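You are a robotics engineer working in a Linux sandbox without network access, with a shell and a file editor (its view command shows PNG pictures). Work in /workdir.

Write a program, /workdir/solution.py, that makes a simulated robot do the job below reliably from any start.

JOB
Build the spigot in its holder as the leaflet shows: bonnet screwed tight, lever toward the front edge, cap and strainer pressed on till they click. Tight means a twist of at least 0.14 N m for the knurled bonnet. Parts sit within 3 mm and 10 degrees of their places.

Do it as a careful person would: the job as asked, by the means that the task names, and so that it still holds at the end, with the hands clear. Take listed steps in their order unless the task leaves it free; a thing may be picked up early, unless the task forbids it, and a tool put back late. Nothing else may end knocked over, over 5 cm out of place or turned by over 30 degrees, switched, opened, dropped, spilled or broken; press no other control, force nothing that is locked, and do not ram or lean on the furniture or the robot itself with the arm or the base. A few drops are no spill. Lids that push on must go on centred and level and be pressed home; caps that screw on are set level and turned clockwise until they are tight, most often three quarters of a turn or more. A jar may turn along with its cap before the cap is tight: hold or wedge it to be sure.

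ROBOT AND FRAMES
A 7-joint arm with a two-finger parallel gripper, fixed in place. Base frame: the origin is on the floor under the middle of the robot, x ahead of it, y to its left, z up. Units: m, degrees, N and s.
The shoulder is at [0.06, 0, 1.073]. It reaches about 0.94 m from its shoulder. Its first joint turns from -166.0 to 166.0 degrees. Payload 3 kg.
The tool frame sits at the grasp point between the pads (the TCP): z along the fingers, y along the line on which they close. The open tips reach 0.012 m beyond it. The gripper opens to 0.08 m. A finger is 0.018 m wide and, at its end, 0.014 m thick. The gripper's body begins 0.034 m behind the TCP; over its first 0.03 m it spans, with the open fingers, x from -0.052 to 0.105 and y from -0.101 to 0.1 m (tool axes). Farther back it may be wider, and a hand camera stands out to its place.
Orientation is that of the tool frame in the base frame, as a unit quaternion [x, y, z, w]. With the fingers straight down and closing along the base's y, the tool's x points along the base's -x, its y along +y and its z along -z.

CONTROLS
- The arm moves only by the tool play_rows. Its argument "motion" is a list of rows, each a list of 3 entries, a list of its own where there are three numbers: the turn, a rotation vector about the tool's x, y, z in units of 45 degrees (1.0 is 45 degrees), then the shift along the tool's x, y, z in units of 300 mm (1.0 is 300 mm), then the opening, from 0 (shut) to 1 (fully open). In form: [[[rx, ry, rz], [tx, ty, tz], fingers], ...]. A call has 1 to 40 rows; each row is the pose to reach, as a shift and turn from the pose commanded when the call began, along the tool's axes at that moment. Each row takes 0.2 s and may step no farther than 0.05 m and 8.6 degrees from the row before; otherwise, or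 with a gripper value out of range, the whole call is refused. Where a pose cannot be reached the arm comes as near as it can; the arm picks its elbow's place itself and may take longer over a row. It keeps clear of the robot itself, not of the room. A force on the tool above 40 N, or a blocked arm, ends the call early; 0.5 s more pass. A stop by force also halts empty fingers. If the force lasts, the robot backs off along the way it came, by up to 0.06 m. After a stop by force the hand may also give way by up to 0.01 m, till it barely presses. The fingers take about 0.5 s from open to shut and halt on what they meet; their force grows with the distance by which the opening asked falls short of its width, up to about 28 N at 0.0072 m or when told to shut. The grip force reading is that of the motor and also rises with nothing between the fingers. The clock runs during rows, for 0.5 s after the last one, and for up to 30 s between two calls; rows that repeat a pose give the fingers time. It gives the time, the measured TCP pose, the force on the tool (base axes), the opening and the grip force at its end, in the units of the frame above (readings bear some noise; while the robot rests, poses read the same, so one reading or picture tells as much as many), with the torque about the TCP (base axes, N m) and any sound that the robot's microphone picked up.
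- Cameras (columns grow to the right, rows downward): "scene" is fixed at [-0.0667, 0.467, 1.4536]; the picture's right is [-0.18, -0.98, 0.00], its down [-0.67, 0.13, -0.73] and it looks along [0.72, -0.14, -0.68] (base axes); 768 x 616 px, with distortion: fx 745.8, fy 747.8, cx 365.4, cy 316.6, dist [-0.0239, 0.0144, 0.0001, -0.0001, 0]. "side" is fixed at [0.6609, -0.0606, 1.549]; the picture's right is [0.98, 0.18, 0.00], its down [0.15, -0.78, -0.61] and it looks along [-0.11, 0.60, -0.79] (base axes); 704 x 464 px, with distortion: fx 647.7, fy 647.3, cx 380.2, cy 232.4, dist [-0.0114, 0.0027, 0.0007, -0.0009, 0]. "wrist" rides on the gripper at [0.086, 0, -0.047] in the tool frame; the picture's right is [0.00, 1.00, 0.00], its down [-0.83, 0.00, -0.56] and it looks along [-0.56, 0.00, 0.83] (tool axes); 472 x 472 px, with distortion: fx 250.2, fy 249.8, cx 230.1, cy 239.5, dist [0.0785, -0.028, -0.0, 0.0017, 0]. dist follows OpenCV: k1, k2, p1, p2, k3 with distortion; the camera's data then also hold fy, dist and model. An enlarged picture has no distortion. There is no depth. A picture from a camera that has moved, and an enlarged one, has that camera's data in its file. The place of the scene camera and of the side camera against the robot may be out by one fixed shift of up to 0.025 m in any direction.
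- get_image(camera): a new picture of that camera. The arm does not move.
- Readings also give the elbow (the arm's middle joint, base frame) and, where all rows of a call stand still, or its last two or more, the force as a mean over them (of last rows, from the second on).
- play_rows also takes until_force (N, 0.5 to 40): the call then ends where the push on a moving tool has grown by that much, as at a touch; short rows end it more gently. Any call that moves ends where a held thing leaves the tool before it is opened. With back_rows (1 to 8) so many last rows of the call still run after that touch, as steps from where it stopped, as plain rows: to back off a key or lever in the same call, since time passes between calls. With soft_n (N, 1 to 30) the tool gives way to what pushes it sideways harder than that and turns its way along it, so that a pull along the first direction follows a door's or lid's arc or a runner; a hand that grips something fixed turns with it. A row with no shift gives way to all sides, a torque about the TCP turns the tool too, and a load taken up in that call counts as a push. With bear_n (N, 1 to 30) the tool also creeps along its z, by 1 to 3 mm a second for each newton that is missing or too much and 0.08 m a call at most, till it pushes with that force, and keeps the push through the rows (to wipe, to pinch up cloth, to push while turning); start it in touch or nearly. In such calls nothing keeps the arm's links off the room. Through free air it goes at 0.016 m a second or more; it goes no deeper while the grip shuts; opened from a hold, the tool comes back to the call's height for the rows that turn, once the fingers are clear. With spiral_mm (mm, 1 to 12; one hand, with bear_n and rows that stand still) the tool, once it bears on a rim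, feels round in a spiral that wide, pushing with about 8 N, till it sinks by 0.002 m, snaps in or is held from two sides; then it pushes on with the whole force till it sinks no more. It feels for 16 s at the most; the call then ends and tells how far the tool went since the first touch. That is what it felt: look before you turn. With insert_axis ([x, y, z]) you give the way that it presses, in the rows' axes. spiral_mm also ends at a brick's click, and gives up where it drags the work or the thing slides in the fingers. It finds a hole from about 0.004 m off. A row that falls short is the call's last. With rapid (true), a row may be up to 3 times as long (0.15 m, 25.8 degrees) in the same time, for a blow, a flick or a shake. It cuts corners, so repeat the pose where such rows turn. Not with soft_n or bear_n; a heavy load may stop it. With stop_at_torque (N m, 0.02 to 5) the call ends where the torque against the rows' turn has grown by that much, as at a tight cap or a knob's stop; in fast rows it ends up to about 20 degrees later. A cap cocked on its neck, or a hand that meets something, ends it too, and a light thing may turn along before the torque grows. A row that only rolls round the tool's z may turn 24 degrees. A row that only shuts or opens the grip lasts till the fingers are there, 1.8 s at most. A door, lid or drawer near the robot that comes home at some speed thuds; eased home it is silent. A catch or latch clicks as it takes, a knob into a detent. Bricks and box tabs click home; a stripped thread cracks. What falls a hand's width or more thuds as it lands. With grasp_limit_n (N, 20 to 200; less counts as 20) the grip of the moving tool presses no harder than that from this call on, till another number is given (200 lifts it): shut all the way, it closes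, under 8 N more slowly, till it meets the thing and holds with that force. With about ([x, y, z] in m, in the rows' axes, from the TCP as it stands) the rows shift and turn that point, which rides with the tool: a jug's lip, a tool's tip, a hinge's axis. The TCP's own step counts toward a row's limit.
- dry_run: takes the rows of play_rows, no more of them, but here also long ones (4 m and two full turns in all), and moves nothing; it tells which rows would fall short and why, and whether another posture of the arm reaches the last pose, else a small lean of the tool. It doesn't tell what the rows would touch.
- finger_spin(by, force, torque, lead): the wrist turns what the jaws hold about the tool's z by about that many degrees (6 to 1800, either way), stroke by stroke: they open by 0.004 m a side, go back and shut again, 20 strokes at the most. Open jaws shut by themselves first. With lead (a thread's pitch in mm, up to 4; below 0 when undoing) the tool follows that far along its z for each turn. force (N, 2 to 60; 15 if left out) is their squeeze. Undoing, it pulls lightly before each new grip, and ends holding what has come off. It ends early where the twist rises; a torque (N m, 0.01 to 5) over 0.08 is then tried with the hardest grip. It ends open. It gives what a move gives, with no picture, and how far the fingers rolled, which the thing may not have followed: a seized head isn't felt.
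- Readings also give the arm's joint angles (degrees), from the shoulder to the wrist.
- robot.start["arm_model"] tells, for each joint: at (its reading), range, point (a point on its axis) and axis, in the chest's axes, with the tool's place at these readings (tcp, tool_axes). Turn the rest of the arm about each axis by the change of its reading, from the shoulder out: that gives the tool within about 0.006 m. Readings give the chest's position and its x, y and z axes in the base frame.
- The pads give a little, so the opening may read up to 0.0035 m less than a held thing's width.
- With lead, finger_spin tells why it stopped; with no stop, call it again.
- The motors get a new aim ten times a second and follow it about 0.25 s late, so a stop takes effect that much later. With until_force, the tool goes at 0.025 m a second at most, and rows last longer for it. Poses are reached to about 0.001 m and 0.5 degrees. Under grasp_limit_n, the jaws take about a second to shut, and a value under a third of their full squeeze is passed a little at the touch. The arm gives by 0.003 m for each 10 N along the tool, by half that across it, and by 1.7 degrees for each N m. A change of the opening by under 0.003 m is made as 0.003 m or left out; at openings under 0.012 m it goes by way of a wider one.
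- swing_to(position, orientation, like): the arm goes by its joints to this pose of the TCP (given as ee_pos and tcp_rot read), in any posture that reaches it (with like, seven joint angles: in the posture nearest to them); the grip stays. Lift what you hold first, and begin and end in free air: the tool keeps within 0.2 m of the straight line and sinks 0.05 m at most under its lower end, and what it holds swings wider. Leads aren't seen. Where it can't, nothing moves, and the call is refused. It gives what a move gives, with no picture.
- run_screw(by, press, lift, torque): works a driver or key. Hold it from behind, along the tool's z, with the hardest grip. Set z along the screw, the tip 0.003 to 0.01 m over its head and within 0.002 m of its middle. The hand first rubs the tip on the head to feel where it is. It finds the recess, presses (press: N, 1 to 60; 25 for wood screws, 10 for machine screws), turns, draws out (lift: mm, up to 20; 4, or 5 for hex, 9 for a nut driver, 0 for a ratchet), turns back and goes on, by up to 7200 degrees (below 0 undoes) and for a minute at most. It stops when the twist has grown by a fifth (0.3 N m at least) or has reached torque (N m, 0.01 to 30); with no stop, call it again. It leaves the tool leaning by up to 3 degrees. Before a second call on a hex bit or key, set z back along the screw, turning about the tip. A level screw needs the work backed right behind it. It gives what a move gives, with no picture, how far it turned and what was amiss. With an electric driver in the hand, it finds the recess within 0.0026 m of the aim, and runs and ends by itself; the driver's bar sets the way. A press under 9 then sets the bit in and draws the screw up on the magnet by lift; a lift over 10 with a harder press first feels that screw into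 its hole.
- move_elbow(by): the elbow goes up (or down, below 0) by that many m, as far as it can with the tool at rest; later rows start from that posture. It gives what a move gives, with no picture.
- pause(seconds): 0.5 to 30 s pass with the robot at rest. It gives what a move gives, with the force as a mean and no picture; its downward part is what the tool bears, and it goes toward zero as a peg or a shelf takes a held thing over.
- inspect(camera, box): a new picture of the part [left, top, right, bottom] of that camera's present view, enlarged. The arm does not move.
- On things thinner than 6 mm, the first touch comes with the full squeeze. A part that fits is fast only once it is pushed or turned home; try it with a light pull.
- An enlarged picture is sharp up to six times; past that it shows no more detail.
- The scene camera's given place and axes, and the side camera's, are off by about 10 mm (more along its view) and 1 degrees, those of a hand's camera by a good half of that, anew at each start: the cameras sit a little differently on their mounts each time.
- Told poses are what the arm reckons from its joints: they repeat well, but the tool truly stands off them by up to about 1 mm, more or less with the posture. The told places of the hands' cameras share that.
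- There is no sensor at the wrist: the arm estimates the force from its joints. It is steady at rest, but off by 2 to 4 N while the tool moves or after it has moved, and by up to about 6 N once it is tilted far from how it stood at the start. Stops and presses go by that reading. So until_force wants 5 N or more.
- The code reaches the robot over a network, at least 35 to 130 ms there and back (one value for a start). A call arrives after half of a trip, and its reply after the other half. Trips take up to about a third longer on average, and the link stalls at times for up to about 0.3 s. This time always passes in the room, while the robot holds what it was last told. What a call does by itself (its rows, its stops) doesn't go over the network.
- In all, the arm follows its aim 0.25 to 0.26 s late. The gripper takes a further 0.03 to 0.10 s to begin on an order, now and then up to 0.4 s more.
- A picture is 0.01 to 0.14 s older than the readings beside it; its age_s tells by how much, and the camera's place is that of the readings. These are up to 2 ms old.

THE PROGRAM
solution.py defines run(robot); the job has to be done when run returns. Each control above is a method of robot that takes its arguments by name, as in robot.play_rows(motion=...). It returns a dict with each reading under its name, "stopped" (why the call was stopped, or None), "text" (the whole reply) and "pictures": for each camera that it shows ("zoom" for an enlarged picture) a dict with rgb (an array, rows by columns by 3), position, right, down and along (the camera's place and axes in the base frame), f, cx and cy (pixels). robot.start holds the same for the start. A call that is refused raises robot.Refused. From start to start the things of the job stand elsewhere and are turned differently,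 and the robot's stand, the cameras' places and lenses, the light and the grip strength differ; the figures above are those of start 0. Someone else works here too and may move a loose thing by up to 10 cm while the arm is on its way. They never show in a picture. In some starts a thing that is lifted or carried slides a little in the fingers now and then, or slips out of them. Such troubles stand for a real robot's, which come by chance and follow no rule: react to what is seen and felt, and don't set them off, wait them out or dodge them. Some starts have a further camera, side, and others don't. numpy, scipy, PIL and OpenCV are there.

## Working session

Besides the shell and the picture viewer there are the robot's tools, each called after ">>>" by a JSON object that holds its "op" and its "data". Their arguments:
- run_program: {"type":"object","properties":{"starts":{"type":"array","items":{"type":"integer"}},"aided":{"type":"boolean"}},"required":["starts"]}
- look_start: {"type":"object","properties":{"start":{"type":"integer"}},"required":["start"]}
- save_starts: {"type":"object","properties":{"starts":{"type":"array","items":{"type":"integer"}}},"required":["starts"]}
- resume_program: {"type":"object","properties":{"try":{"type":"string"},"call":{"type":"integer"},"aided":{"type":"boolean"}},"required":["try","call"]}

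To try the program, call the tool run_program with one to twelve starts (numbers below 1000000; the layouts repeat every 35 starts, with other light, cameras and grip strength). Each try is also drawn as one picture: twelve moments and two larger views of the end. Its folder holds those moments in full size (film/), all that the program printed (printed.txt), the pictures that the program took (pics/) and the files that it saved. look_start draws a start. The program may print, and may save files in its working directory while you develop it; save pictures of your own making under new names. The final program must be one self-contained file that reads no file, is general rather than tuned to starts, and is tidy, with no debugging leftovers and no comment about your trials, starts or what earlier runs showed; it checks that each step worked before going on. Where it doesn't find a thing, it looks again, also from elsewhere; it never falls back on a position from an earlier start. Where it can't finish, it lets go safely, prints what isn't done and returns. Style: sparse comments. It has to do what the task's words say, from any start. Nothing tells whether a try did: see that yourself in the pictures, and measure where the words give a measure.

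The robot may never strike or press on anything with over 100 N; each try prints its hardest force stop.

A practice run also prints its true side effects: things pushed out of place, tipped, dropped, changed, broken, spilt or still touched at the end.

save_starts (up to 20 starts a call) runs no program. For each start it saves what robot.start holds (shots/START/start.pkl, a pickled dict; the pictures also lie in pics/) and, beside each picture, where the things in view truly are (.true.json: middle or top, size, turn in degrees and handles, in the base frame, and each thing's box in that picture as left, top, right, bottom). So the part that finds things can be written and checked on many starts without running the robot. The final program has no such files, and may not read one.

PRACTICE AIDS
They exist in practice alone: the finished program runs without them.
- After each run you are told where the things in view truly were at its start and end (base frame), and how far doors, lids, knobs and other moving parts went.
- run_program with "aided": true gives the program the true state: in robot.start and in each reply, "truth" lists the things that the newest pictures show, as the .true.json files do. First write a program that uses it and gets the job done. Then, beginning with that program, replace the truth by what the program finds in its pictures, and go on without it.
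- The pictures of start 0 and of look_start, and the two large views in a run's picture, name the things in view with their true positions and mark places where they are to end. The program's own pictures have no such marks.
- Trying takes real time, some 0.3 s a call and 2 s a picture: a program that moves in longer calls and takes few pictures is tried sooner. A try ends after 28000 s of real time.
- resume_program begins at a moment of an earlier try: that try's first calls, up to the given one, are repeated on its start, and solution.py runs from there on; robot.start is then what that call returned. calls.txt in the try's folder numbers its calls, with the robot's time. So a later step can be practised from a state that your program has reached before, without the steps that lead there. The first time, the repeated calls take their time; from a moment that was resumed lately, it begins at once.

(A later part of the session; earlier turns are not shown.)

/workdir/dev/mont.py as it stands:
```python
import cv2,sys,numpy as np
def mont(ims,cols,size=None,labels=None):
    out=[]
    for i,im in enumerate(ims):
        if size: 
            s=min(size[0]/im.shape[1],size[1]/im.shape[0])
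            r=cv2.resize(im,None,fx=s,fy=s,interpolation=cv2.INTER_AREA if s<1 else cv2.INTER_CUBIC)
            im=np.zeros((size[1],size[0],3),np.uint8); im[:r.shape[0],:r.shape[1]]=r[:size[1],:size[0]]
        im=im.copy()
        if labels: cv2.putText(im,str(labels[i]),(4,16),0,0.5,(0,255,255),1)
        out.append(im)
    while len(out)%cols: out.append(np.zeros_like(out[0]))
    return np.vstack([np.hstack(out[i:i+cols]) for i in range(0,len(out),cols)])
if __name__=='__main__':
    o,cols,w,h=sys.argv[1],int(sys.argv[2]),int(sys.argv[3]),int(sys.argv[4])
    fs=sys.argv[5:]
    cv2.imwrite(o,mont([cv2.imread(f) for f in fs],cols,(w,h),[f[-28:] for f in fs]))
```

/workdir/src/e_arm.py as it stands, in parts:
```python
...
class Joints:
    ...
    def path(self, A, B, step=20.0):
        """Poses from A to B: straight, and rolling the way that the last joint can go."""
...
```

```bash
cd /workdir && cat src/f_find.py src/g_room.py src/h_job.py src/i_plan.py
```

```text
# ---------------------------------------------------------------- finding things

def tints(view):
    """Redness against blue and against green for each pixel, as logs of ratios, and the log of brightness."""
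    r, g, b = np.log(cv2.GaussianBlur(view.rgb.astype(np.float32), (0, 0), 1.0) + 6).transpose(2, 0, 1)
    return r - b, r - g, (r + g + b) / 3


def shares(view, mask, points):
    """For each row of points, the share that falls on a mask."""
    at = view.project(points)
    u, v = np.clip(np.rint(at).astype(int), 0, view.size - 1).transpose(2, 0, 1)
    return (mask[v, u] & view.inside(at)).mean(1)


def holder_spots(view, shoulder):
    """Places in reach where something of the holder's colour and size stands on the bench, the likeliest first."""
    places = np.r_[shoulder[:2], TABLE] + grid((900, 900, 0), 8)
    places = places[(np.linalg.norm(places - shoulder, axis=1) < 950) & view.inside(view.project(places))]
    warmth, redness, light = tints(view)
    ring = apply(np.eye(4), [turn(Z, a)[:3, 0] for a in range(0, 360, 20)])
    brown = (warmth > 0.25) & (redness > 0.17) & (light < np.percentile(light, 90) - 0.45)
    score = shares(view, brown, places[:, None] + np.vstack([22 * ring + 8 * Z, 22 * ring + 45 * Z, 36 * ring + 8 * Z]))
    score *= shares(view, warmth < 0.05, places[:, None] + np.vstack([95 * ring, 125 * ring]))
    spots = []
    while len(spots) < 4 and len(score) and score.max() > 0.15:
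        spots.append(places[score.argmax()])
        score[np.linalg.norm(places - spots[-1], axis=1) < 70] = 0
    return spots


def calibrate(sightings, holder):
    """The wrist camera's error on its mount and the holder's pose that suit all sightings, a list of (view, pose)."""
    shape, terms = SHAPES["holder"], []
    for view, T in sightings:
        about = apply(T, shape.middle)
        stiffness = pull(view, T, *visible(shape, T, view), about, 0.25)[0]
        weight = np.linalg.cholesky(np.linalg.inv(np.linalg.inv(stiffness + 1e-3 * np.eye(6)) + 0.005 * np.eye(6))).T
        terms.append((view.tool @ MOUNT, inv(view.pose) @ T, weight))

    def poses(v):
        return shift(*v[:3]) @ turn(v[3:6]), shift(v[6], v[7], TABLE + v[8]) @ turn(v[9:]) @ turn(Z, heading(holder[:3, 0]))

    def residuals(v):
        error, H = poses(v)
        out = [v[:3] / 6, v[3:6] / 0.6, v[8:11] / (0.7, 0.1, 0.1)]
        for told, relative, weight in terms:
            T = told @ error @ relative
            out.append(weight @ np.r_[apply(T, shape.middle) - apply(H, shape.middle), rotvec(T @ inv(H))])
        return np.concatenate(out)

    fit = least_squares(residuals, np.r_[np.zeros(6), holder[:2, 3], np.zeros(4)], loss="soft_l1", f_scale=2)
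    return *poses(fit.x), fit.fun[9:]


def arrow_first(view, holder):
    """The holder's pose, or its half turn: the one that has the blue arrow where the picture shows it."""
    patch = (np.random.default_rng(0).dirichlet((3, 3, 3), 20) @ np.array(ARROW))
    warmth = tints(view)[0]
    return min((holder, holder @ turn(Z, 180)), key=lambda T: sample(warmth, view.project(apply(T, patch))).mean())


# ---------------------------------------------------------------- keeping clear

HAND = hand_shape().skin(10)
FINGERS = finger_shape(20).skin(3.5)


class Room:
    """What stands where, and how near the robot comes to it."""

    def __init__(self, joints):
        self.joints, self.level = joints, TABLE
        self.poses, self.shapes = {}, dict(SHAPES)

    def gap(self, poses, opening, load=None, ignore=()):
        """The least gap (mm) between the robot with its load, points in the tool's frame, and the room."""
        slack, joints = self.joints.solve(poses)
        if slack.min() < 3:
            return -np.inf
        poses = np.array(poses)
        own = [HAND, FINGERS + np.sign(FINGERS) * Y * (opening - 20) / 2] + ([] if load is None else [load])
        points = np.vstack(own) @ poses[:, :3, :3].transpose(0, 2, 1) + poses[:, None, :3, 3]
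        flange = poses[:, :3, 3] - 207 * poses[:, :3, 2]
        links = [k * joints[:, 3] + (1 - k) * joints[:, 4] for k in (0, 0.15, 0.3, 0.45, 0.6)] + [(joints[:, 4] + flange) / 2]
        radii = np.r_[np.full(len(HAND), 3.0), np.zeros(points.shape[1] - len(HAND)), np.full(len(links), 68.0)]
        points, radii = np.hstack([points, np.stack(links, 1)]).reshape(-1, 3), np.tile(radii, len(poses))
        least = min(30, (points[:, 2] - radii).min() - self.level) if "bench" not in ignore else 30
        for name, T in self.poses.items():
            shape = self.shapes[name]
            near = np.linalg.norm(points - apply(T, shape.middle), axis=1) - radii < shape.radius + max(least, 0)
            if name not in ignore and near.any():
                least = min(least, (shape.distance(apply(inv(T), points[near])) - radii[near]).min())
        return least

    def route(self, A, B, opening, load=None):
        """The lowest way from A to B that goes up, across and down with room to spare, or None."""
        need = min(self.gap([A], opening, load), self.gap([B], opening, load), 8) - 1.5
        for height in min(A[2, 3], B[2, 3]) + np.array([0, 15, 30, 50, 70, 90, 120, 160, 210, 280]):
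            up, over = (shift(z=max(height - T[2, 3], 0)) @ T for T in (A, B))
            across = [up] + self.joints.path(up, over, 15)
            upright = self.joints.path(A, up, 15) + self.joints.path(over, B, 15)
            if self.gap(across, opening, load) > 12 and self.gap(upright, opening, load) > need:
                legs = [self.joints.path(a, b, 30) for a, b in ((A, up), (up, over), (over, B)) if not np.allclose(a, b)]
                return [T for leg in legs for T in leg + leg[-1:]][:-1] or [B]
        return None


# ---------------------------------------------------------------- the job

class Unfinished(Exception):
    pass


class Bench:
    """Looks the bench over and keeps track of what is where."""

    def __init__(self, robot):
        self.arm = Arm(robot)
        self.room = Room(self.arm.joints)
        self.poses = self.room.poses
        self.load = None

    def aimed(self, point, distance, roll, tilt):
        """The tool pose whose camera looks at a point from a distance, with the last joint near roll."""
        T = turn(Z, heading(point - self.arm.joints.shoulder) - roll) @ DOWN @ turn(Y, tilt)
        camera = T @ MOUNT
        return shift(*(point - distance * camera[:3, 2] - camera[:3, 3])) @ T

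    def go(self, goal):
        """Travels to a pose. False if there is no clear way or the arm doesn't get there."""
        way = self.room.route(self.arm.aim, goal, self.arm.opening, self.load)
        if way is None or self.arm.follow(way):
            return False
        return np.linalg.norm(self.arm.tool[:3, 3] - goal[:3, 3]) < 4 and np.linalg.norm(rotvec(goal @ inv(self.arm.tool))) < 2

    def fly(self, goal):
        """Travels above everything on the bench, for as long as that isn't known."""
        rise = shift(z=max(TABLE + 310 - self.arm.aim[2, 3], 0)) @ self.arm.aim
        self.arm.follow(self.arm.joints.path(self.arm.aim, rise, 40) + self.arm.joints.path(rise, goal, 40))

    def vantage_points(self):
        """Where the holder seems to be in the fixed cameras' pictures, and then all round the robot."""
        shoulder = self.arm.joints.shoulder
        for camera, picture in self.arm.robot.start["pictures"].items():
            if camera != "wrist":
                yield from holder_spots(View(picture, told_pose(picture)), shoulder)[:2]
        for bearing in (0, 45, 90, -45, -90):
            yield apply(turn(Z, bearing), 600 * X) + (shoulder[0], shoulder[1], TABLE)

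    def find_holder(self):
        shape = SHAPES["holder"]
        for point in self.vantage_points():
            self.fly(self.aimed(point, 410, -150, 34))
            overview = self.arm.look(point, 2000)
            for spot in holder_spots(overview, self.arm.joints.shoulder)[:2]:
                view = self.arm.look(spot + 30 * Z, 190)
                guesses = [shift(*spot) @ turn(Z, yaw) for yaw in range(0, 180, 10)]
                T, score = search(shape, guesses, [view], (30, 30, 0), 3, (30, 30, 10, 1, 1, 20))
                note("holder", T, score)
                if score > 0.55:
                    self.poses["holder"] = arrow_first(view, T)
                    return overview, view
        raise Unfinished("the holder was not found")

    def learn_camera(self, first):
        """Views of the holder from several sides tell how the wrist camera sits on its mount."""
        shape, sightings = SHAPES["holder"], [(first, self.poses["holder"])]
        for roll, tilt, distance in (-150, 30, 210), (-85, 10, 190), (0, -8, 190), (70, 12, 190), (-20, 20, 230), (-120, 0, 230):
            middle = apply(self.poses["holder"], shape.middle)
            if not self.go(self.aimed(middle, distance, roll, tilt)):
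                continue
            view = self.arm.look(middle, 135)
            T, score = search(shape, [self.poses["holder"]], [view], (12, 12, 6), 2, (10, 10, 10, 2, 2, 2), keep=2)
            if score > 0.55:
                sightings.append((view, T))
                self.arm.eye_error, self.poses["holder"], misfit = calibrate(sightings, self.poses["holder"])
                note("calibration", self.arm.eye_error, score, self.poses["holder"], misfit.std())
            if len(sightings) > 4 and misfit.std() < 2:
                self.room.level = self.poses["holder"][2, 3]
                return
        raise Unfinished("the wrist camera could not be matched to the holder")


# ---------------------------------------------------------------- grasps

class Part(NamedTuple):
    """How a part is held and where it goes. It goes in along its own -z."""
    width: float            # between the pads
    floor: float            # the fingers keep above this height on it
    base: str               # what it goes into or onto
    seat: np.ndarray        # its pose in the base's frame
    depth: float            # from meeting the base to its seat
    period: int             # the turn about its z that leaves it alike; 0 for any
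    drop: float = 0.0       # it is let go this far short of its seat
    turns: tuple = tuple(range(0, 360, 15))
    tilts: tuple = (0, 10, 20, 30, 38, 45, 52, -10)


SIDEWAYS = tuple(k * a for a in (90, 80, 70, 60, 50, 100, 110, 120) for k in (1, -1))
PARTS = dict(
    body=Part(34.1, 23.2, "holder", shift(z=FLOOR), 22, 360, turns=(0, 15, -15, 180, 165, 195)),
    liner=Part(26.0, 16.0, "body", shift(z=4), 32, 90, drop=17.5),
    core=Part(10.0, 34.2, "liner", np.eye(4), 30, 180),
    seal=Part(25.7, -5.0, "core", shift(z=32.4), 36, 0, drop=6.5),
    bonnet=Part(42.0, 7.0, "body", shift(z=27.5), 44, 0, drop=6.0),
    lever=Part(19.9, 1.6, "core", shift(z=44.6), 22, 360, turns=(90, 270)),
    cap=Part(17.0, 2.0, "core", shift(z=57.0), 10, 0, drop=1.5),
    gasket=Part(31.8, -2.4, "body", SHANK @ shift(z=30.1), 35, 0, tilts=SIDEWAYS),
    strainer=Part(23.0, 0.5, "body", SHANK @ shift(z=47), 15, 0, tilts=SIDEWAYS))
PAD = 3.3
BACK = shift(z=-45)


def grasp(part, azimuth, tilt):
    """The tool's pose in a part's frame."""
    reach = 8.7 * abs(np.cos(np.radians(tilt))) + 9 * abs(np.sin(np.radians(tilt)))
    return turn(Z, azimuth) @ shift(z=part.floor + reach) @ DOWN @ turn(Y, tilt) @ shift(z=-PAD)


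class Planner:
    """Chooses how to hold a part, so that the hand has room both where it lies and where it goes."""

    def __init__(self, room):
        self.room = room

    def costs(self, poses):
        """How awkward each tool pose is for the arm."""
        slack = self.room.joints.solve(poses)[0]
        lean = np.array([between(-Z, T[:3, 2]) for T in poses])
        roll = np.array([self.room.joints.roll(T) for T in poses])
        cost = (lean / 20) ** 1.5 + ((roll + 30) / 110) ** 2 + np.maximum(25 - slack, 0) / 7
        return np.where((slack > 4) & (lean < 65), cost, np.inf)

    def pick_cost(self, name, T):
        way = [T @ shift(z=-d) for d in (0, 12, 25, 45)] + [shift(z=20) @ T]
        opening = PARTS[name].width + 12
        if self.room.gap(way, opening) < 0.8:
            return np.inf
        return max(10 - self.room.gap(way, opening, ignore=(name, "bench", "rest")), 0) / 2

    def place_cost(self, name, T, axis):
        part = PARTS[name]
        way = [shift(*d * axis) @ T for d in np.linspace(0, part.depth - part.drop + 8, 4)]
        if min(self.room.gap(way, part.width, ignore=(name,)),
               self.room.gap([T @ shift(z=-d) for d in (0, 10, 25, 45)], part.width + 8, ignore=(name,))) < 0.4:
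            return np.inf
        return max(8 - self.room.gap(way, part.width + 8, ignore=(name, "holder", "body", "bonnet", "lever", "gasket", "liner")), 0) / 2

    def plan(self, name, goal, barred=()):
        """The best pair of the part's pose (or one that looks alike) and a grasp on it, or None."""
        part, lying = PARTS[name], self.room.poses[name]
        starts = [lying, lying @ turn(X, 180)] if name in ("seal", "gasket") else [lying]
        holds = [(T, a, t) for T in starts for a in part.turns for t in part.tilts]
        picks = self.costs([T @ grasp(part, a, t) for T, a, t in holds])
        ends = [(a, t) for a in range(0, 360, 15) for t in part.tilts]
        places = dict(zip(ends, self.costs([goal @ grasp(part, a, t) for a, t in ends])))
        pairs = [(picks[k] + places[b, t], k, (b, t)) for k, (_, a, t) in enumerate(holds) for b in range(0, 360, 15)
                 if (b - a) % (part.period or 1) == 0]
        best, least, extra = None, np.inf, {}
        for cost, k, end in sorted(pairs):
            if cost >= least:
                break
            T, G = holds[k][0], grasp(part, *holds[k][1:])
            if any(np.allclose(T @ G, other, atol=0.1) for other in barred):
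                continue
            if k not in extra:
                extra[k] = self.pick_cost(name, T @ G)
            if end not in extra and extra[k] < np.inf:
                extra[end] = self.place_cost(name, goal @ grasp(part, *end), goal[:3, 2])
            if cost + extra[k] + extra.get(end, 0) < least:
                best, least = (T, G), cost + extra[k] + extra[end]
        return best

    def deliver(self, name, goal, held):
        """The best of the poses alike to goal for a part that is held so, or None."""
        goals = [goal @ turn(Z, a) for a in range(0, 360, PARTS[name].period or 10)]
        costs = self.costs([T @ inv(held) for T in goals])
        best, least = None, np.inf
        for k in np.argsort(costs):
            if costs[k] < least:
                cost = costs[k] + self.place_cost(name, goals[k] @ inv(held), goal[:3, 2])
                if cost < least:
                    best, least = goals[k], cost
        return best
```

```bash
cd /workdir && cat dev/hook.py dev/truth.py dev/run_collect.py dev/lib.py dev/sv.py
```

```text
# ---- development hooks
import pickle as _pk, time as _time, os as _os
_LOG = []
_T0 = _time.time()
def _fmt(a):
    if isinstance(a, np.ndarray) and a.shape == (4, 4):
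        r = rotvec(a)
        if np.linalg.norm(r) < 12: return "[%.2f %.2f %.2f | %.2f %.2f %.2f]" % (*a[:3, 3], *r)
        return "[%.2f %.2f %.2f | z %.3f %.3f %.3f yaw %.1f]" % (*a[:3, 3], *a[:3, 2], heading(a[:3, 0]))
    if isinstance(a, np.ndarray): return str(a.round(2).tolist())
    if isinstance(a, float): return "%.2f" % a
    return str(a)
def note(*a):
    print("%4.0f p%d" % (_time.time() - _T0, len(_LOG)), *[_fmt(x) for x in a], flush=True)
_picture = Arm.picture
def _logged(self, camera, box):
    v = _picture(self, camera, box)
    _LOG.append(dict(png=cv2.imencode('.png', v.rgb)[1], f=v.f, centre=v.centre, pose=v.pose, tool=getattr(v, 'tool', None), opening=self.opening,
                     truth=self.reply.get('truth'), joints=self.reply['joint angles'], t=self.reply['time_s']))
    return v
Arm.picture = _logged
def _save(**more):
    _pk.dump(dict(views=_LOG, **more), open('log.pkl', 'wb'))
class Resumed:
    def __init__(self, robot, start):
        self._robot = robot
        old = _pk.load(open(start, 'rb')) if isinstance(start, str) else start
        self.start = {**old, **robot.start, 'pictures': old['pictures'], 'arm_model': old['arm_model']}
    def __getattr__(self, name): return getattr(self._robot, name)


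def truth_poses(things, level=TABLE):
    T = {}
    rest = [t for t in things if t['name'] == 'parts rest']
    for t in things:
        n = t['name'].split()[1]; c = np.array(t['centre']) * 1000; R = turn(Z, t['yaw'])
        if n in ('body', 'liner', 'core', 'bonnet', 'cap') : T[n] = shift(c[0], c[1], level) @ R
        if t['name'] == 'parts rest': T['rest'] = shift(c[0], c[1], level) @ R
        if n == 'lever': T[n] = shift(c[0], c[1], level) @ R @ shift(y=21)
        if n == 'seal': T[n] = shift(*c) @ R
        if n == 'gasket': T[n] = shift(*c) @ R @ turn(Z, 90) @ ALONG_X
        if n == 'strainer': T[n] = shift(*c) @ R @ turn(Z, 180 + 13.5) @ turn(Y, 93) @ shift(z=-20)
    return T
def show_truth(arm, *names):
    for t in arm.reply.get('truth') or []:
        if any(n in t['name'] for n in names): note('   truth', t['name'], t['centre'], t['yaw'], t['tilt'], t.get('foot_top_z'))


def run(robot):
    b = Bench(robot); arm = b.arm; tags = {}
    def tag(name): tags.setdefault(name, []).append(len(_LOG) - 1)
    def overlook(point, tilts=(34, 42, 50, 58, 66)):
        for tilt in tilts:
            for roll in (-160, -130):
                T = b.aimed(point, 405 / np.cos(np.radians(tilt - 34)), roll, tilt)
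                if arm.joints.solve([T])[0][0] > 12: return T
    try:
        shape = SHAPES['holder']; found = None
        for point in b.vantage_points():
            b.fly(overlook(point, (58, 66)))
            overview = arm.look(point, 2000); tag('first')
            for spot in holder_spots(overview, arm.joints.shoulder)[:2]:
                view = arm.look(spot + 30 * Z, 190); tag('holder')
                T, score = search(shape, [shift(*spot) @ turn(Z, yaw) for yaw in range(0, 180, 10)], [view], (30, 30, 0), 3, (30, 30, 10, 1, 1, 20))
                note('holder', T, score)
                if score > 0.5:
                    found = arrow_first(view, T); break
            if found is not None: break
        H = b.poses['holder'] = found
        sightings = [(view, H)]
        def sighting(size):
            middle = apply(b.poses['holder'], shape.middle)
            view = arm.look(middle, size); tag('calib')
            view.screens = [(finger_shape(arm.opening), view.tool, 3)]
            T, score = search(shape, [b.poses['holder']], [view], (12, 12, 6), 2, (10, 10, 10, 2, 2, 2), keep=2)
            if score > 0.45:
                sightings.append((view, T))
                arm.eye_error, b.poses['holder'], misfit = calibrate(sightings, b.poses['holder'])
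                note('calibration', arm.eye_error, score, b.poses['holder'], misfit.std())
            else: note('poor', score)
        for x, y in (-200, -10), (140, -50):
            point = apply(H, (x, y, 0))
            b.fly(overlook(point))
            arm.look(point, 2000); tag('over')
            for u in (30, 220):
                for v in (30, 220):
                    arm.picture('wrist', (u, v, u + 222, v + 222)); tag('tile')
            sighting(150)
            for t in arm.reply['truth']:
                if t['name'].split()[1] in ('body', 'liner', 'core', 'bonnet', 'lever', 'cap', 'rest'):
                    c = 1000 * np.array(t['centre'])
                    if (apply(inv(H), c)[0] < -30) == (x < 0):
                        arm.look(c + np.random.uniform(-8, 8, 3) * (1, 1, 0), 200 if 'rest' in t['name'] else 130); tag('zoom ' + t['name'].split()[1])
        for roll, tilt, distance in (-150, 25, 200), (-75, 5, 170), (0, -8, 170), (60, 12, 190), (-20, 15, 135):
            middle = apply(b.poses['holder'], shape.middle)
            if b.go(b.aimed(middle, distance, roll, tilt)): sighting(135)
            else: note('no way', roll)
        b.go(b.aimed(apply(H, (0, -130, 0)), 280, -10, 0))
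        for opening in (80, 40, 10):
            arm.grip(opening)
            for k in ((-1, 1) if opening > 10 else (0,)):
                arm.look(apply(arm.tool, (5, k * (opening / 2 + 10), -4)), 48 if k else 65); tag('finger')
    finally:
        _save(tags=tags, he=arm.eye_error, poses=b.poses, sightings=[T for _, T in sightings], start=robot.start)
import glob,os,pickle,sys,time
for _f in sorted(glob.glob('/workdir/src/*.py')): exec(compile(open(_f).read(),_f,'exec'))
from mont import mont
def told(c): return frame(np.array([c['right'],c['down'],c['along']]).T,np.array(c['position'])*1000)
def overlay(view,items,zoom=1):
    im=cv2.resize(view.rgb[:,:,::-1],None,fx=zoom,fy=zoom,interpolation=cv2.INTER_CUBIC).copy()
    for shape,T in items:
        p,t=visible(shape,T,view)
        if not len(p): continue
        px=max(0.2*view.scale(apply(T,shape.middle)),1.2)
        g=gaps(view,T,p,t,px)[1]
        for a,gg in zip(view.project(apply(T,p)),g):
            cv2.circle(im,tuple(int(round(((x+.5)*zoom-.5)*8)) for x in a),9,(0,255,0) if np.isfinite(gg) else (255,0,255),-1,cv2.LINE_AA,3)
    return im
def logged(run, i):
    d=pickle.load(open(f'/workdir/runs/{run}/log.pkl','rb'))['views'][i]
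    v=View(dict(rgb=cv2.imdecode(d['png'],1),f=d['f'],cx=d['centre'][0],cy=d['centre'][1]),d['pose']); v.tool=d['tool']; v.opening=d['opening']; v.truth=d['truth']
    return v
def edge_image(view,zoom=2):
    im=cv2.resize(view.rgb[:,:,::-1],None,fx=zoom,fy=zoom,interpolation=cv2.INTER_CUBIC).copy()
    for a in view.edge_at: cv2.circle(im,tuple(int(round(((x+.5)*zoom-.5)*8)) for x in a),5,(0,0,255),-1,cv2.LINE_AA,3)
    return im
import sys,pickle,cv2
sys.path.insert(0,'/workdir/dev')
from mont import mont
L=pickle.load(open(sys.argv[1]+'/log.pkl','rb'))['views']
idx=[]
for t in sys.argv[2].split(','):
    if ':' in t:
        a,b=t.split(':'); idx+=list(range(len(L)))[slice(int(a) if a else None,int(b) if b else None)]
    else: idx.append(int(t)%len(L))
cols=int(sys.argv[3]) if len(sys.argv)>3 else 4; sz=int(sys.argv[4]) if len(sys.argv)>4 else 472
cv2.imwrite('/workdir/v/m1.png',mont([cv2.imdecode(L[i]['png'],1)[:,:,::-1] for i in idx],cols,(sz,sz),[str(i) for i in idx]))
```

```bash
cd /workdir && cat dev/run_phys.py dev/t7.py; ls shots | head -50; ls shots/0
```

```text
class Phys(Bench):
    def sight(self, name, T, size=None):
        shape = SHAPES[name]
        view = self.arm.look(apply(T, shape.middle), size or min(2 * shape.radius + 14, 110))
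        view.screens = [(finger_shape(self.arm.opening), view.tool, 0.3)]
        view.screens += [(self.room.shapes[n], P, -0.1) for n, P in self.poses.items() if n != name and np.linalg.norm(P[:3, 3] - T[:3, 3]) < 130]
        return view

    def best_turn(self, name, T, views, slack):
        period = PARTS[name].period
        if name in ('liner', 'core'):
            T = max((T @ turn(Z, a) for a in range(0, period, 6)), key=lambda P: support(SHAPES[name], P, views))
        return refine(SHAPES[name], T, views, slack, (0.5, 0.25))

    def pick(self, name, G=None, to=0):
        arm, part, shape = self.arm, PARTS[name], SHAPES[name]
        goal = self.poses[part.base] @ part.seat @ shift(z=part.drop)
        T, G = self.planner.plan(name, goal) if G is None else (self.poses[name], G)
        self.poses[name] = T
        arm.asked = part.width + 12
        note('go', self.go(T @ G @ BACK), 'G', G)
        view = self.sight(name, T)
        slack = (5, 5, 1, 4, 4, 4) if name in ('seal', 'gasket', 'strainer') else (5, 5, 0.2, 0, 0, 5 if part.period else 0)
        T, score = search(shape, [T], [view], (6, 6, 0), 1.5, slack)
        T, score = self.best_turn(name, T, [view], slack)
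        note(name, 'lies', T, score, 'vs truth', inv(self.poses[name]) @ T)
        self.poses[name] = T
        arm.move(T @ G @ shift(z=-15)); note('down', arm.move(T @ G, 5, until_force=10), arm.force)
        arm.settle(T @ G)
        v2 = self.sight(name, T)
        T2, score = refine(shape, T, [view, v2], (1, 1, 1, 2, 2, 2 if part.period else 0), axes=T[:3, :3])
        note('second look', inv(T) @ T2, score, 'tool off', inv(T @ G) @ arm.tool)
        self.poses[name] = T = T2
        held = inv(arm.tool) @ T
        arm.grip(to)
        note('grip', arm.opening, arm.reply['grasp_force'], arm.force, 'expected', held)
        del self.poses[name]
        self.held = held
        self.in_hand(name)
        arm.move(shift(z=25) @ arm.aim, 10)
        self.load = apply(self.held, shape.skin(3))
        self.in_hand(name)

    def in_hand(self, name):
        shape, arm = SHAPES[name], self.arm
        view = self.sight(name, arm.tool @ self.held)
        T0 = view.tool @ self.held
        T, score = refine(shape, T0, [view], (2, 2, 2, 4, 4, 4 if PARTS[name].period else 0), (2.5, 1.5, 0.8, 0.4, 0.25), axes=T0[:3, :3])
        old, self.held = self.held, inv(view.tool) @ T
        note('in hand', self.held, score, 'change (tool axes)', self.held[:3, 3] - old[:3, 3], rotvec(self.held @ inv(old)), 'open', arm.opening)

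    def place(self, name, over=0.0, force=10, release=True):
        arm, part, shape = self.arm, PARTS[name], SHAPES[name]
        base = self.poses[part.base]
        goal = self.planner.deliver(name, base @ part.seat @ shift(z=part.drop), self.held)
        seat = inv(base) @ goal
        above = shift(z=part.depth - part.drop + 6)
        note('go', self.go(goal @ above @ inv(self.held)))
        self.load = None
        self.in_hand(name)
        self.poses[name] = arm.tool @ self.held
        view = self.sight(part.base, base)
        B, score = refine(SHAPES[part.base], base, [view], (0.7, 0.7, 0.3, 0, 0, 0))
        note('base', inv(base) @ B, score)
        goal = B @ seat
        arm.settle(goal @ shift(z=part.depth - part.drop + 3) @ inv(self.held))
        note('before', inv(goal) @ arm.tool @ self.held, arm.force)
        stopped = arm.move(goal @ shift(z=-over) @ inv(self.held), 2.5, until_force=force)
        note('after', inv(goal) @ arm.tool @ self.held, arm.force, stopped, [l for l in arm.reply['text'].split('\n') if not l.startswith(('time','ee_pos','tcp_rot','wrist_f','mean f','moment','opening','grasp_f','joint','elbow','chest'))])
        self.in_hand(name)
        self.poses[name] = arm.tool @ self.held
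        if release: self.release(name)

    def release(self, name):
        arm, part, shape = self.arm, PARTS[name], SHAPES[name]
        arm.grip(part.width + 8)
        note('released', arm.force, [l for l in arm.reply['text'].split('\n') if not l.startswith(('time','ee_pos','tcp_rot','wrist_f','mean f','moment','opening','grasp_f','joint','elbow','chest'))])
        arm.move(arm.aim @ BACK, 12)
        T = self.poses[name] @ shift(z=-part.drop)
        view = self.sight(name, T)
        T, score = refine(shape, T, [view], (0.5, 0.5, 4, 1, 1, 3 if part.period else 0), (3, 1.5, 0.8, 0.4, 0.25), axes=T[:3, :3])
        note(name, 'in holder', inv(self.poses['holder']) @ T, score)
        show_truth(arm, name)
        self.poses[name] = T

    def dump(self, tag):
        _pk.dump(dict(poses=self.poses, he=self.arm.eye_error, level=self.room.level, held=getattr(self, 'held', None), asked=self.arm.asked), open(f'state_{tag}.pkl', 'wb'))
        note('STATE', tag, 'time', self.arm.reply['time_s'])

    def restore(self, path):
        d = _pk.load(open(path, 'rb'))
        self.poses.update(d['poses']); self.arm.eye_error = d['he']; self.room.level = d['level']; self.held = d['held']; self.arm.asked = d['asked']

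    def probe(self, goal, depths, **kw):
        arm = self.arm
        for d in depths:
            st = arm.play([goal @ shift(z=d) @ inv(self.held)] * 2, **kw)
            note('probe', float(d), inv(goal) @ arm.tool @ self.held, arm.force, arm.reply['moment'], st, [l for l in arm.reply['text'].split('\n') if not l.startswith(('time','ee_pos','tcp_rot','wrist_f','mean f','moment','opening','grasp_f','joint','elbow','chest'))])
            arm.aim = goal @ shift(z=d) @ inv(self.held) if not st else arm.aim
            if st: break

    def approach(self, name, goal=None):
        arm, part, shape = self.arm, PARTS[name], SHAPES[name]
        base = self.poses[part.base]
        if goal is None: goal = self.planner.deliver(name, base @ part.seat @ shift(z=part.drop), self.held)
        seat = inv(base) @ goal
        above = shift(z=part.depth - part.drop + 6)
        note('go', self.go(goal @ above @ inv(self.held)))
        self.load = None
        self.in_hand(name)
        self.poses[name] = arm.tool @ self.held
        view = self.sight(part.base, base, 120)
        B, score = refine(SHAPES[part.base], base, [view], (0.7, 0.7, 0.3, 0, 0, 2))
        note('base', inv(base) @ B, score)
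        self.poses[part.base] = B
        goal = B @ seat
        arm.settle(goal @ shift(z=part.depth - part.drop + 3) @ inv(self.held))
        note('before', inv(goal) @ arm.tool @ self.held, arm.force)
        return goal

    def press(self, top, depths, name, axis=Z):
        arm = self.arm
        for d in depths:
            st = arm.play([shift(*d * axis) @ top] * 2); arm.aim = shift(*d * axis) @ top
            note('press', d, arm.tool[:3, 3] - top[:3, 3], arm.force, st, [l for l in arm.reply['text'].split('\n') if not l.startswith(('time','ee_pos','tcp_rot','wrist_f','mean f','moment','opening','grasp_f','joint','elbow','chest'))],
                 [(t['name'], t['centre'], t['tilt']) for t in arm.reply.get('truth') or [] if t['name'].split()[1] in name])
            if st: break
exec(open('dev/lib.py').read()); exec(open('dev/truth.py').read())
import json
HP={0:(594,473,-45),4:(772,85,-45),22:(765,-25,-45),14:(255,705,0),32:(495,612,0),8:(545,518,0),3:(445,615,0)}
for s,(x,y,a) in HP.items():
    things={}
    for f in glob.glob(f'shots/{s}/pics/*.true.json'):
        for t in json.load(open(f))['things']: things[t['name']]=t
    d=pickle.load(open(f'shots/{s}/start.pkl','rb'))
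    room=Room(Joints(d)); room.poses.update(truth_poses(list(things.values()))); room.poses['holder']=shift(x,y,740)@turn(Z,a)
    room.poses['rest']=shift(*room.poses['gasket'][:2,3],740)@turn(Z,heading(room.poses['gasket'][:3,2]))
    pl=Planner(room); out=[]
    for n,p in PARTS.items():
        t=time.time(); goal=room.poses[p.base]@p.seat; r=pl.plan(n,goal@shift(z=p.drop))
        if r is None: out.append(f'{n} NONE')
        else:
            T=r[0]@r[1]; g=pl.deliver(n,goal@shift(z=p.drop),inv(r[1]))@r[1]
            out.append(f'{n} {between(-Z,T[:3,2]):.0f}/{room.joints.roll(T):.0f}>{between(-Z,g[:3,2]):.0f}/{room.joints.roll(g):.0f} ({time.time()-t:.1f}s)')
        room.poses[n]=goal
    print(s,' | '.join(out))
0
1
10
11
12
13
14
15
16
17
18
19
2
20
21
22
23
24
25
26
27
28
29
3
30
31
32
33
34
4
5
6
7
8
9
pics
start.pkl
```

View /workdir/start0/pics/000_scene.png

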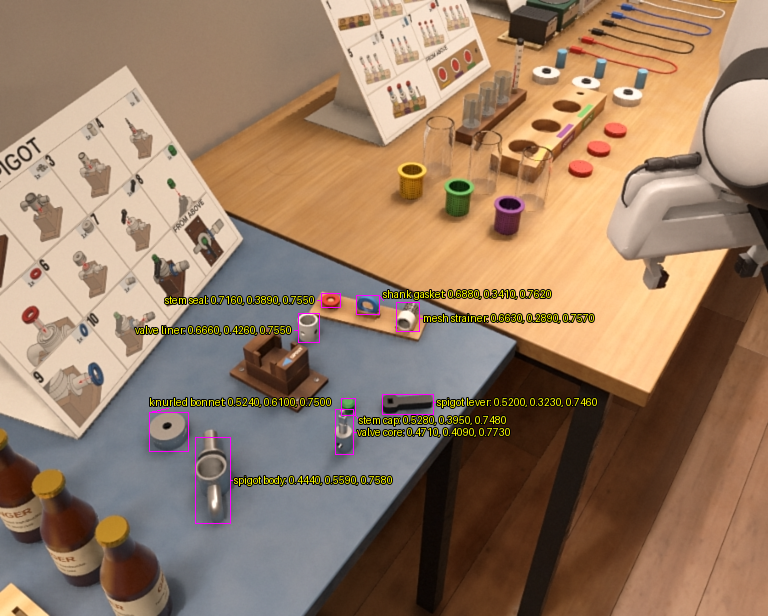

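```bash
cd /workdir && cat > dev/tags.py <<'E'
import sys,pickle,cv2
sys.path.insert(0,'/workdir/dev')
from mont import mont
ims=[];lab=[]
for s in sys.argv[1].split(','):
    d=pickle.load(open(f'runs/030_start{s}/log.pkl','rb'))
    for t in sys.argv[2].split(','):
        for i in d['tags'].get(t,[]):
            ims.append(cv2.imdecode(d['views'][i]['png'],1)[:,:,::-1]); lab.append(f'{s} {t} {i}')
sz=int(sys.argv[4]); cv2.imwrite('v/m1.png',mont(ims,int(sys.argv[3]),(sz,sz),lab)); print(ims[0].shape)
E
python3 dev/tags.py 0,1,3,4,5,6 over 4 440
```

```text
(472, 472, 3)
```

View /workdir/v/m1.png

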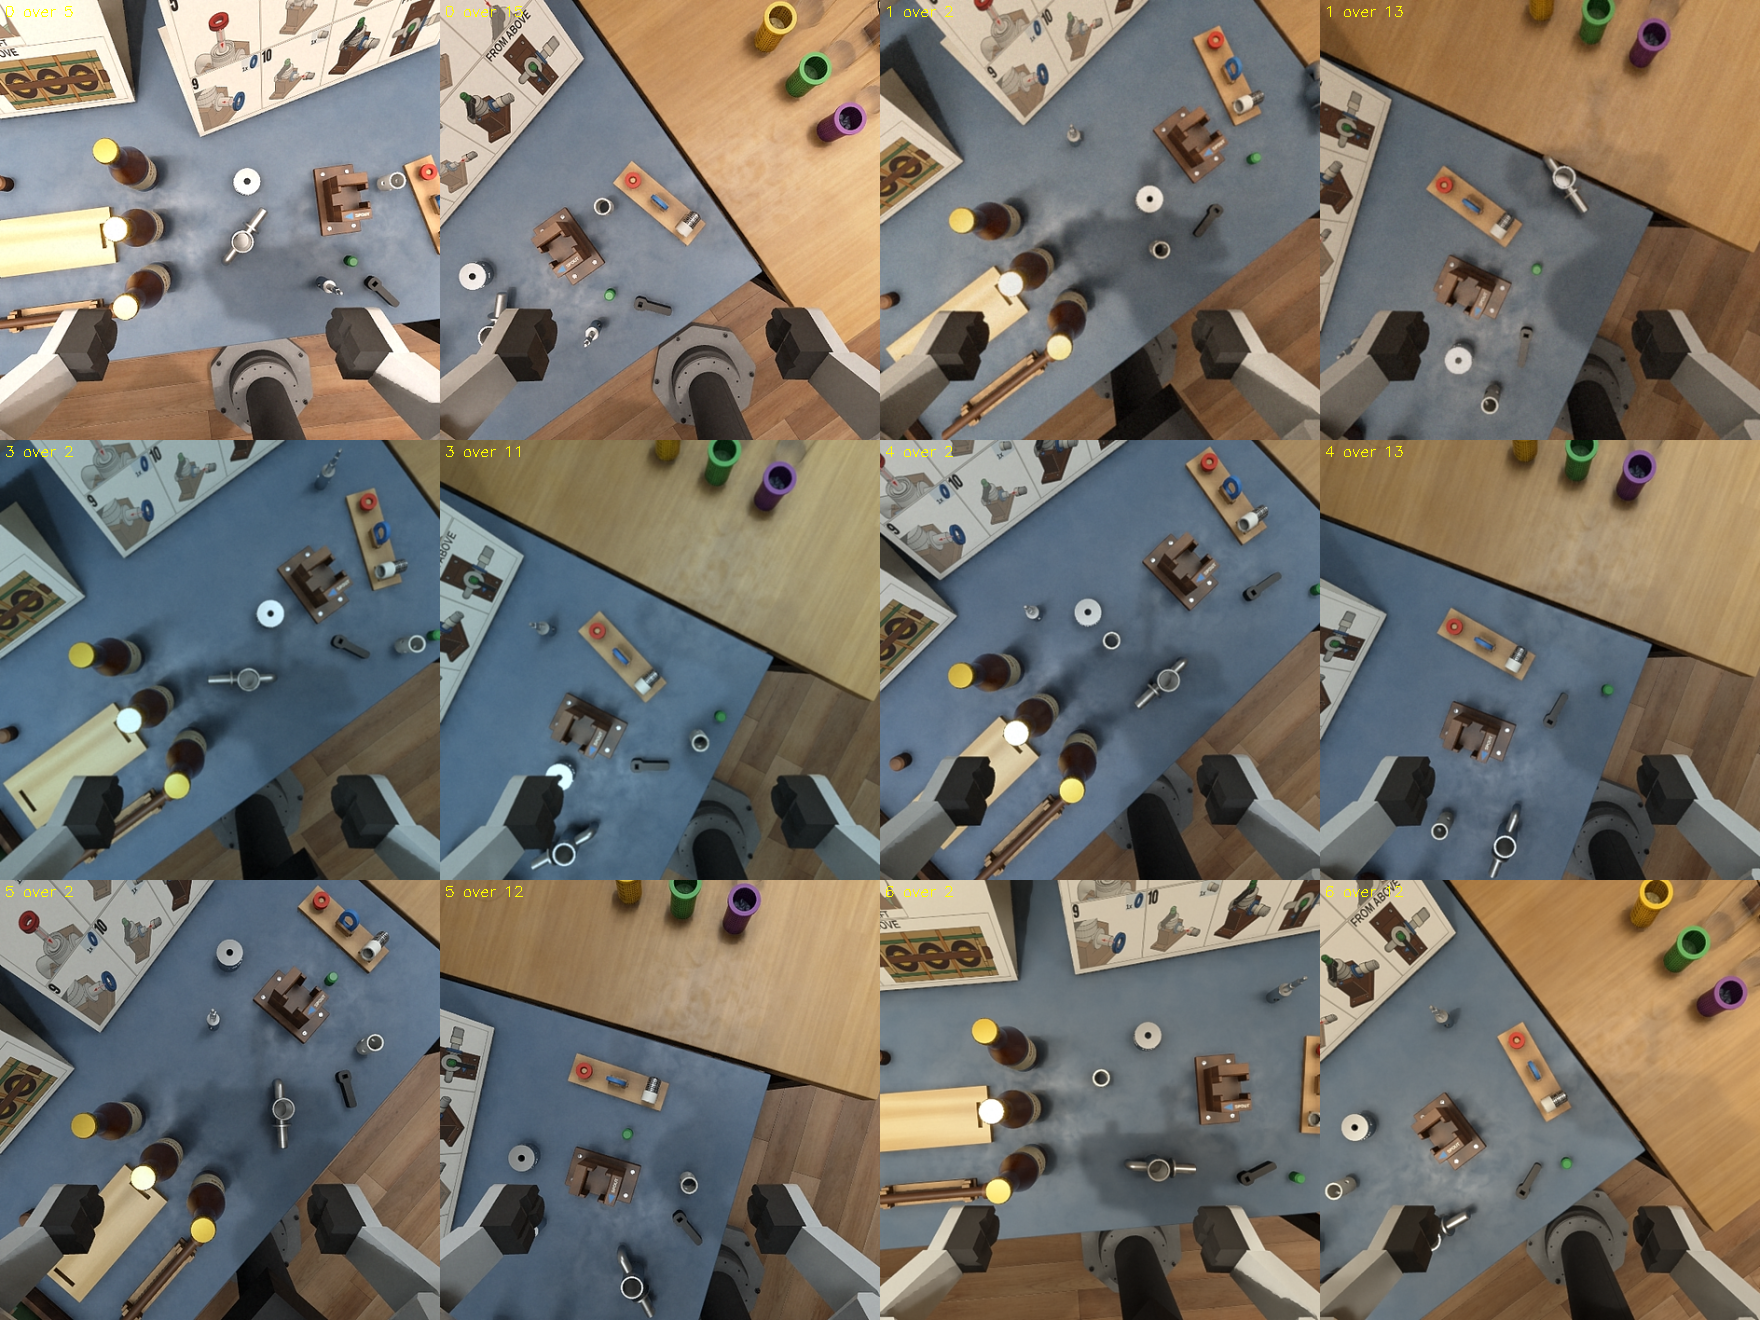

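```bash
cd /workdir && python3 dev/tags.py 0,3,5 finger 5 380
```

```text
(472, 472, 3)
```

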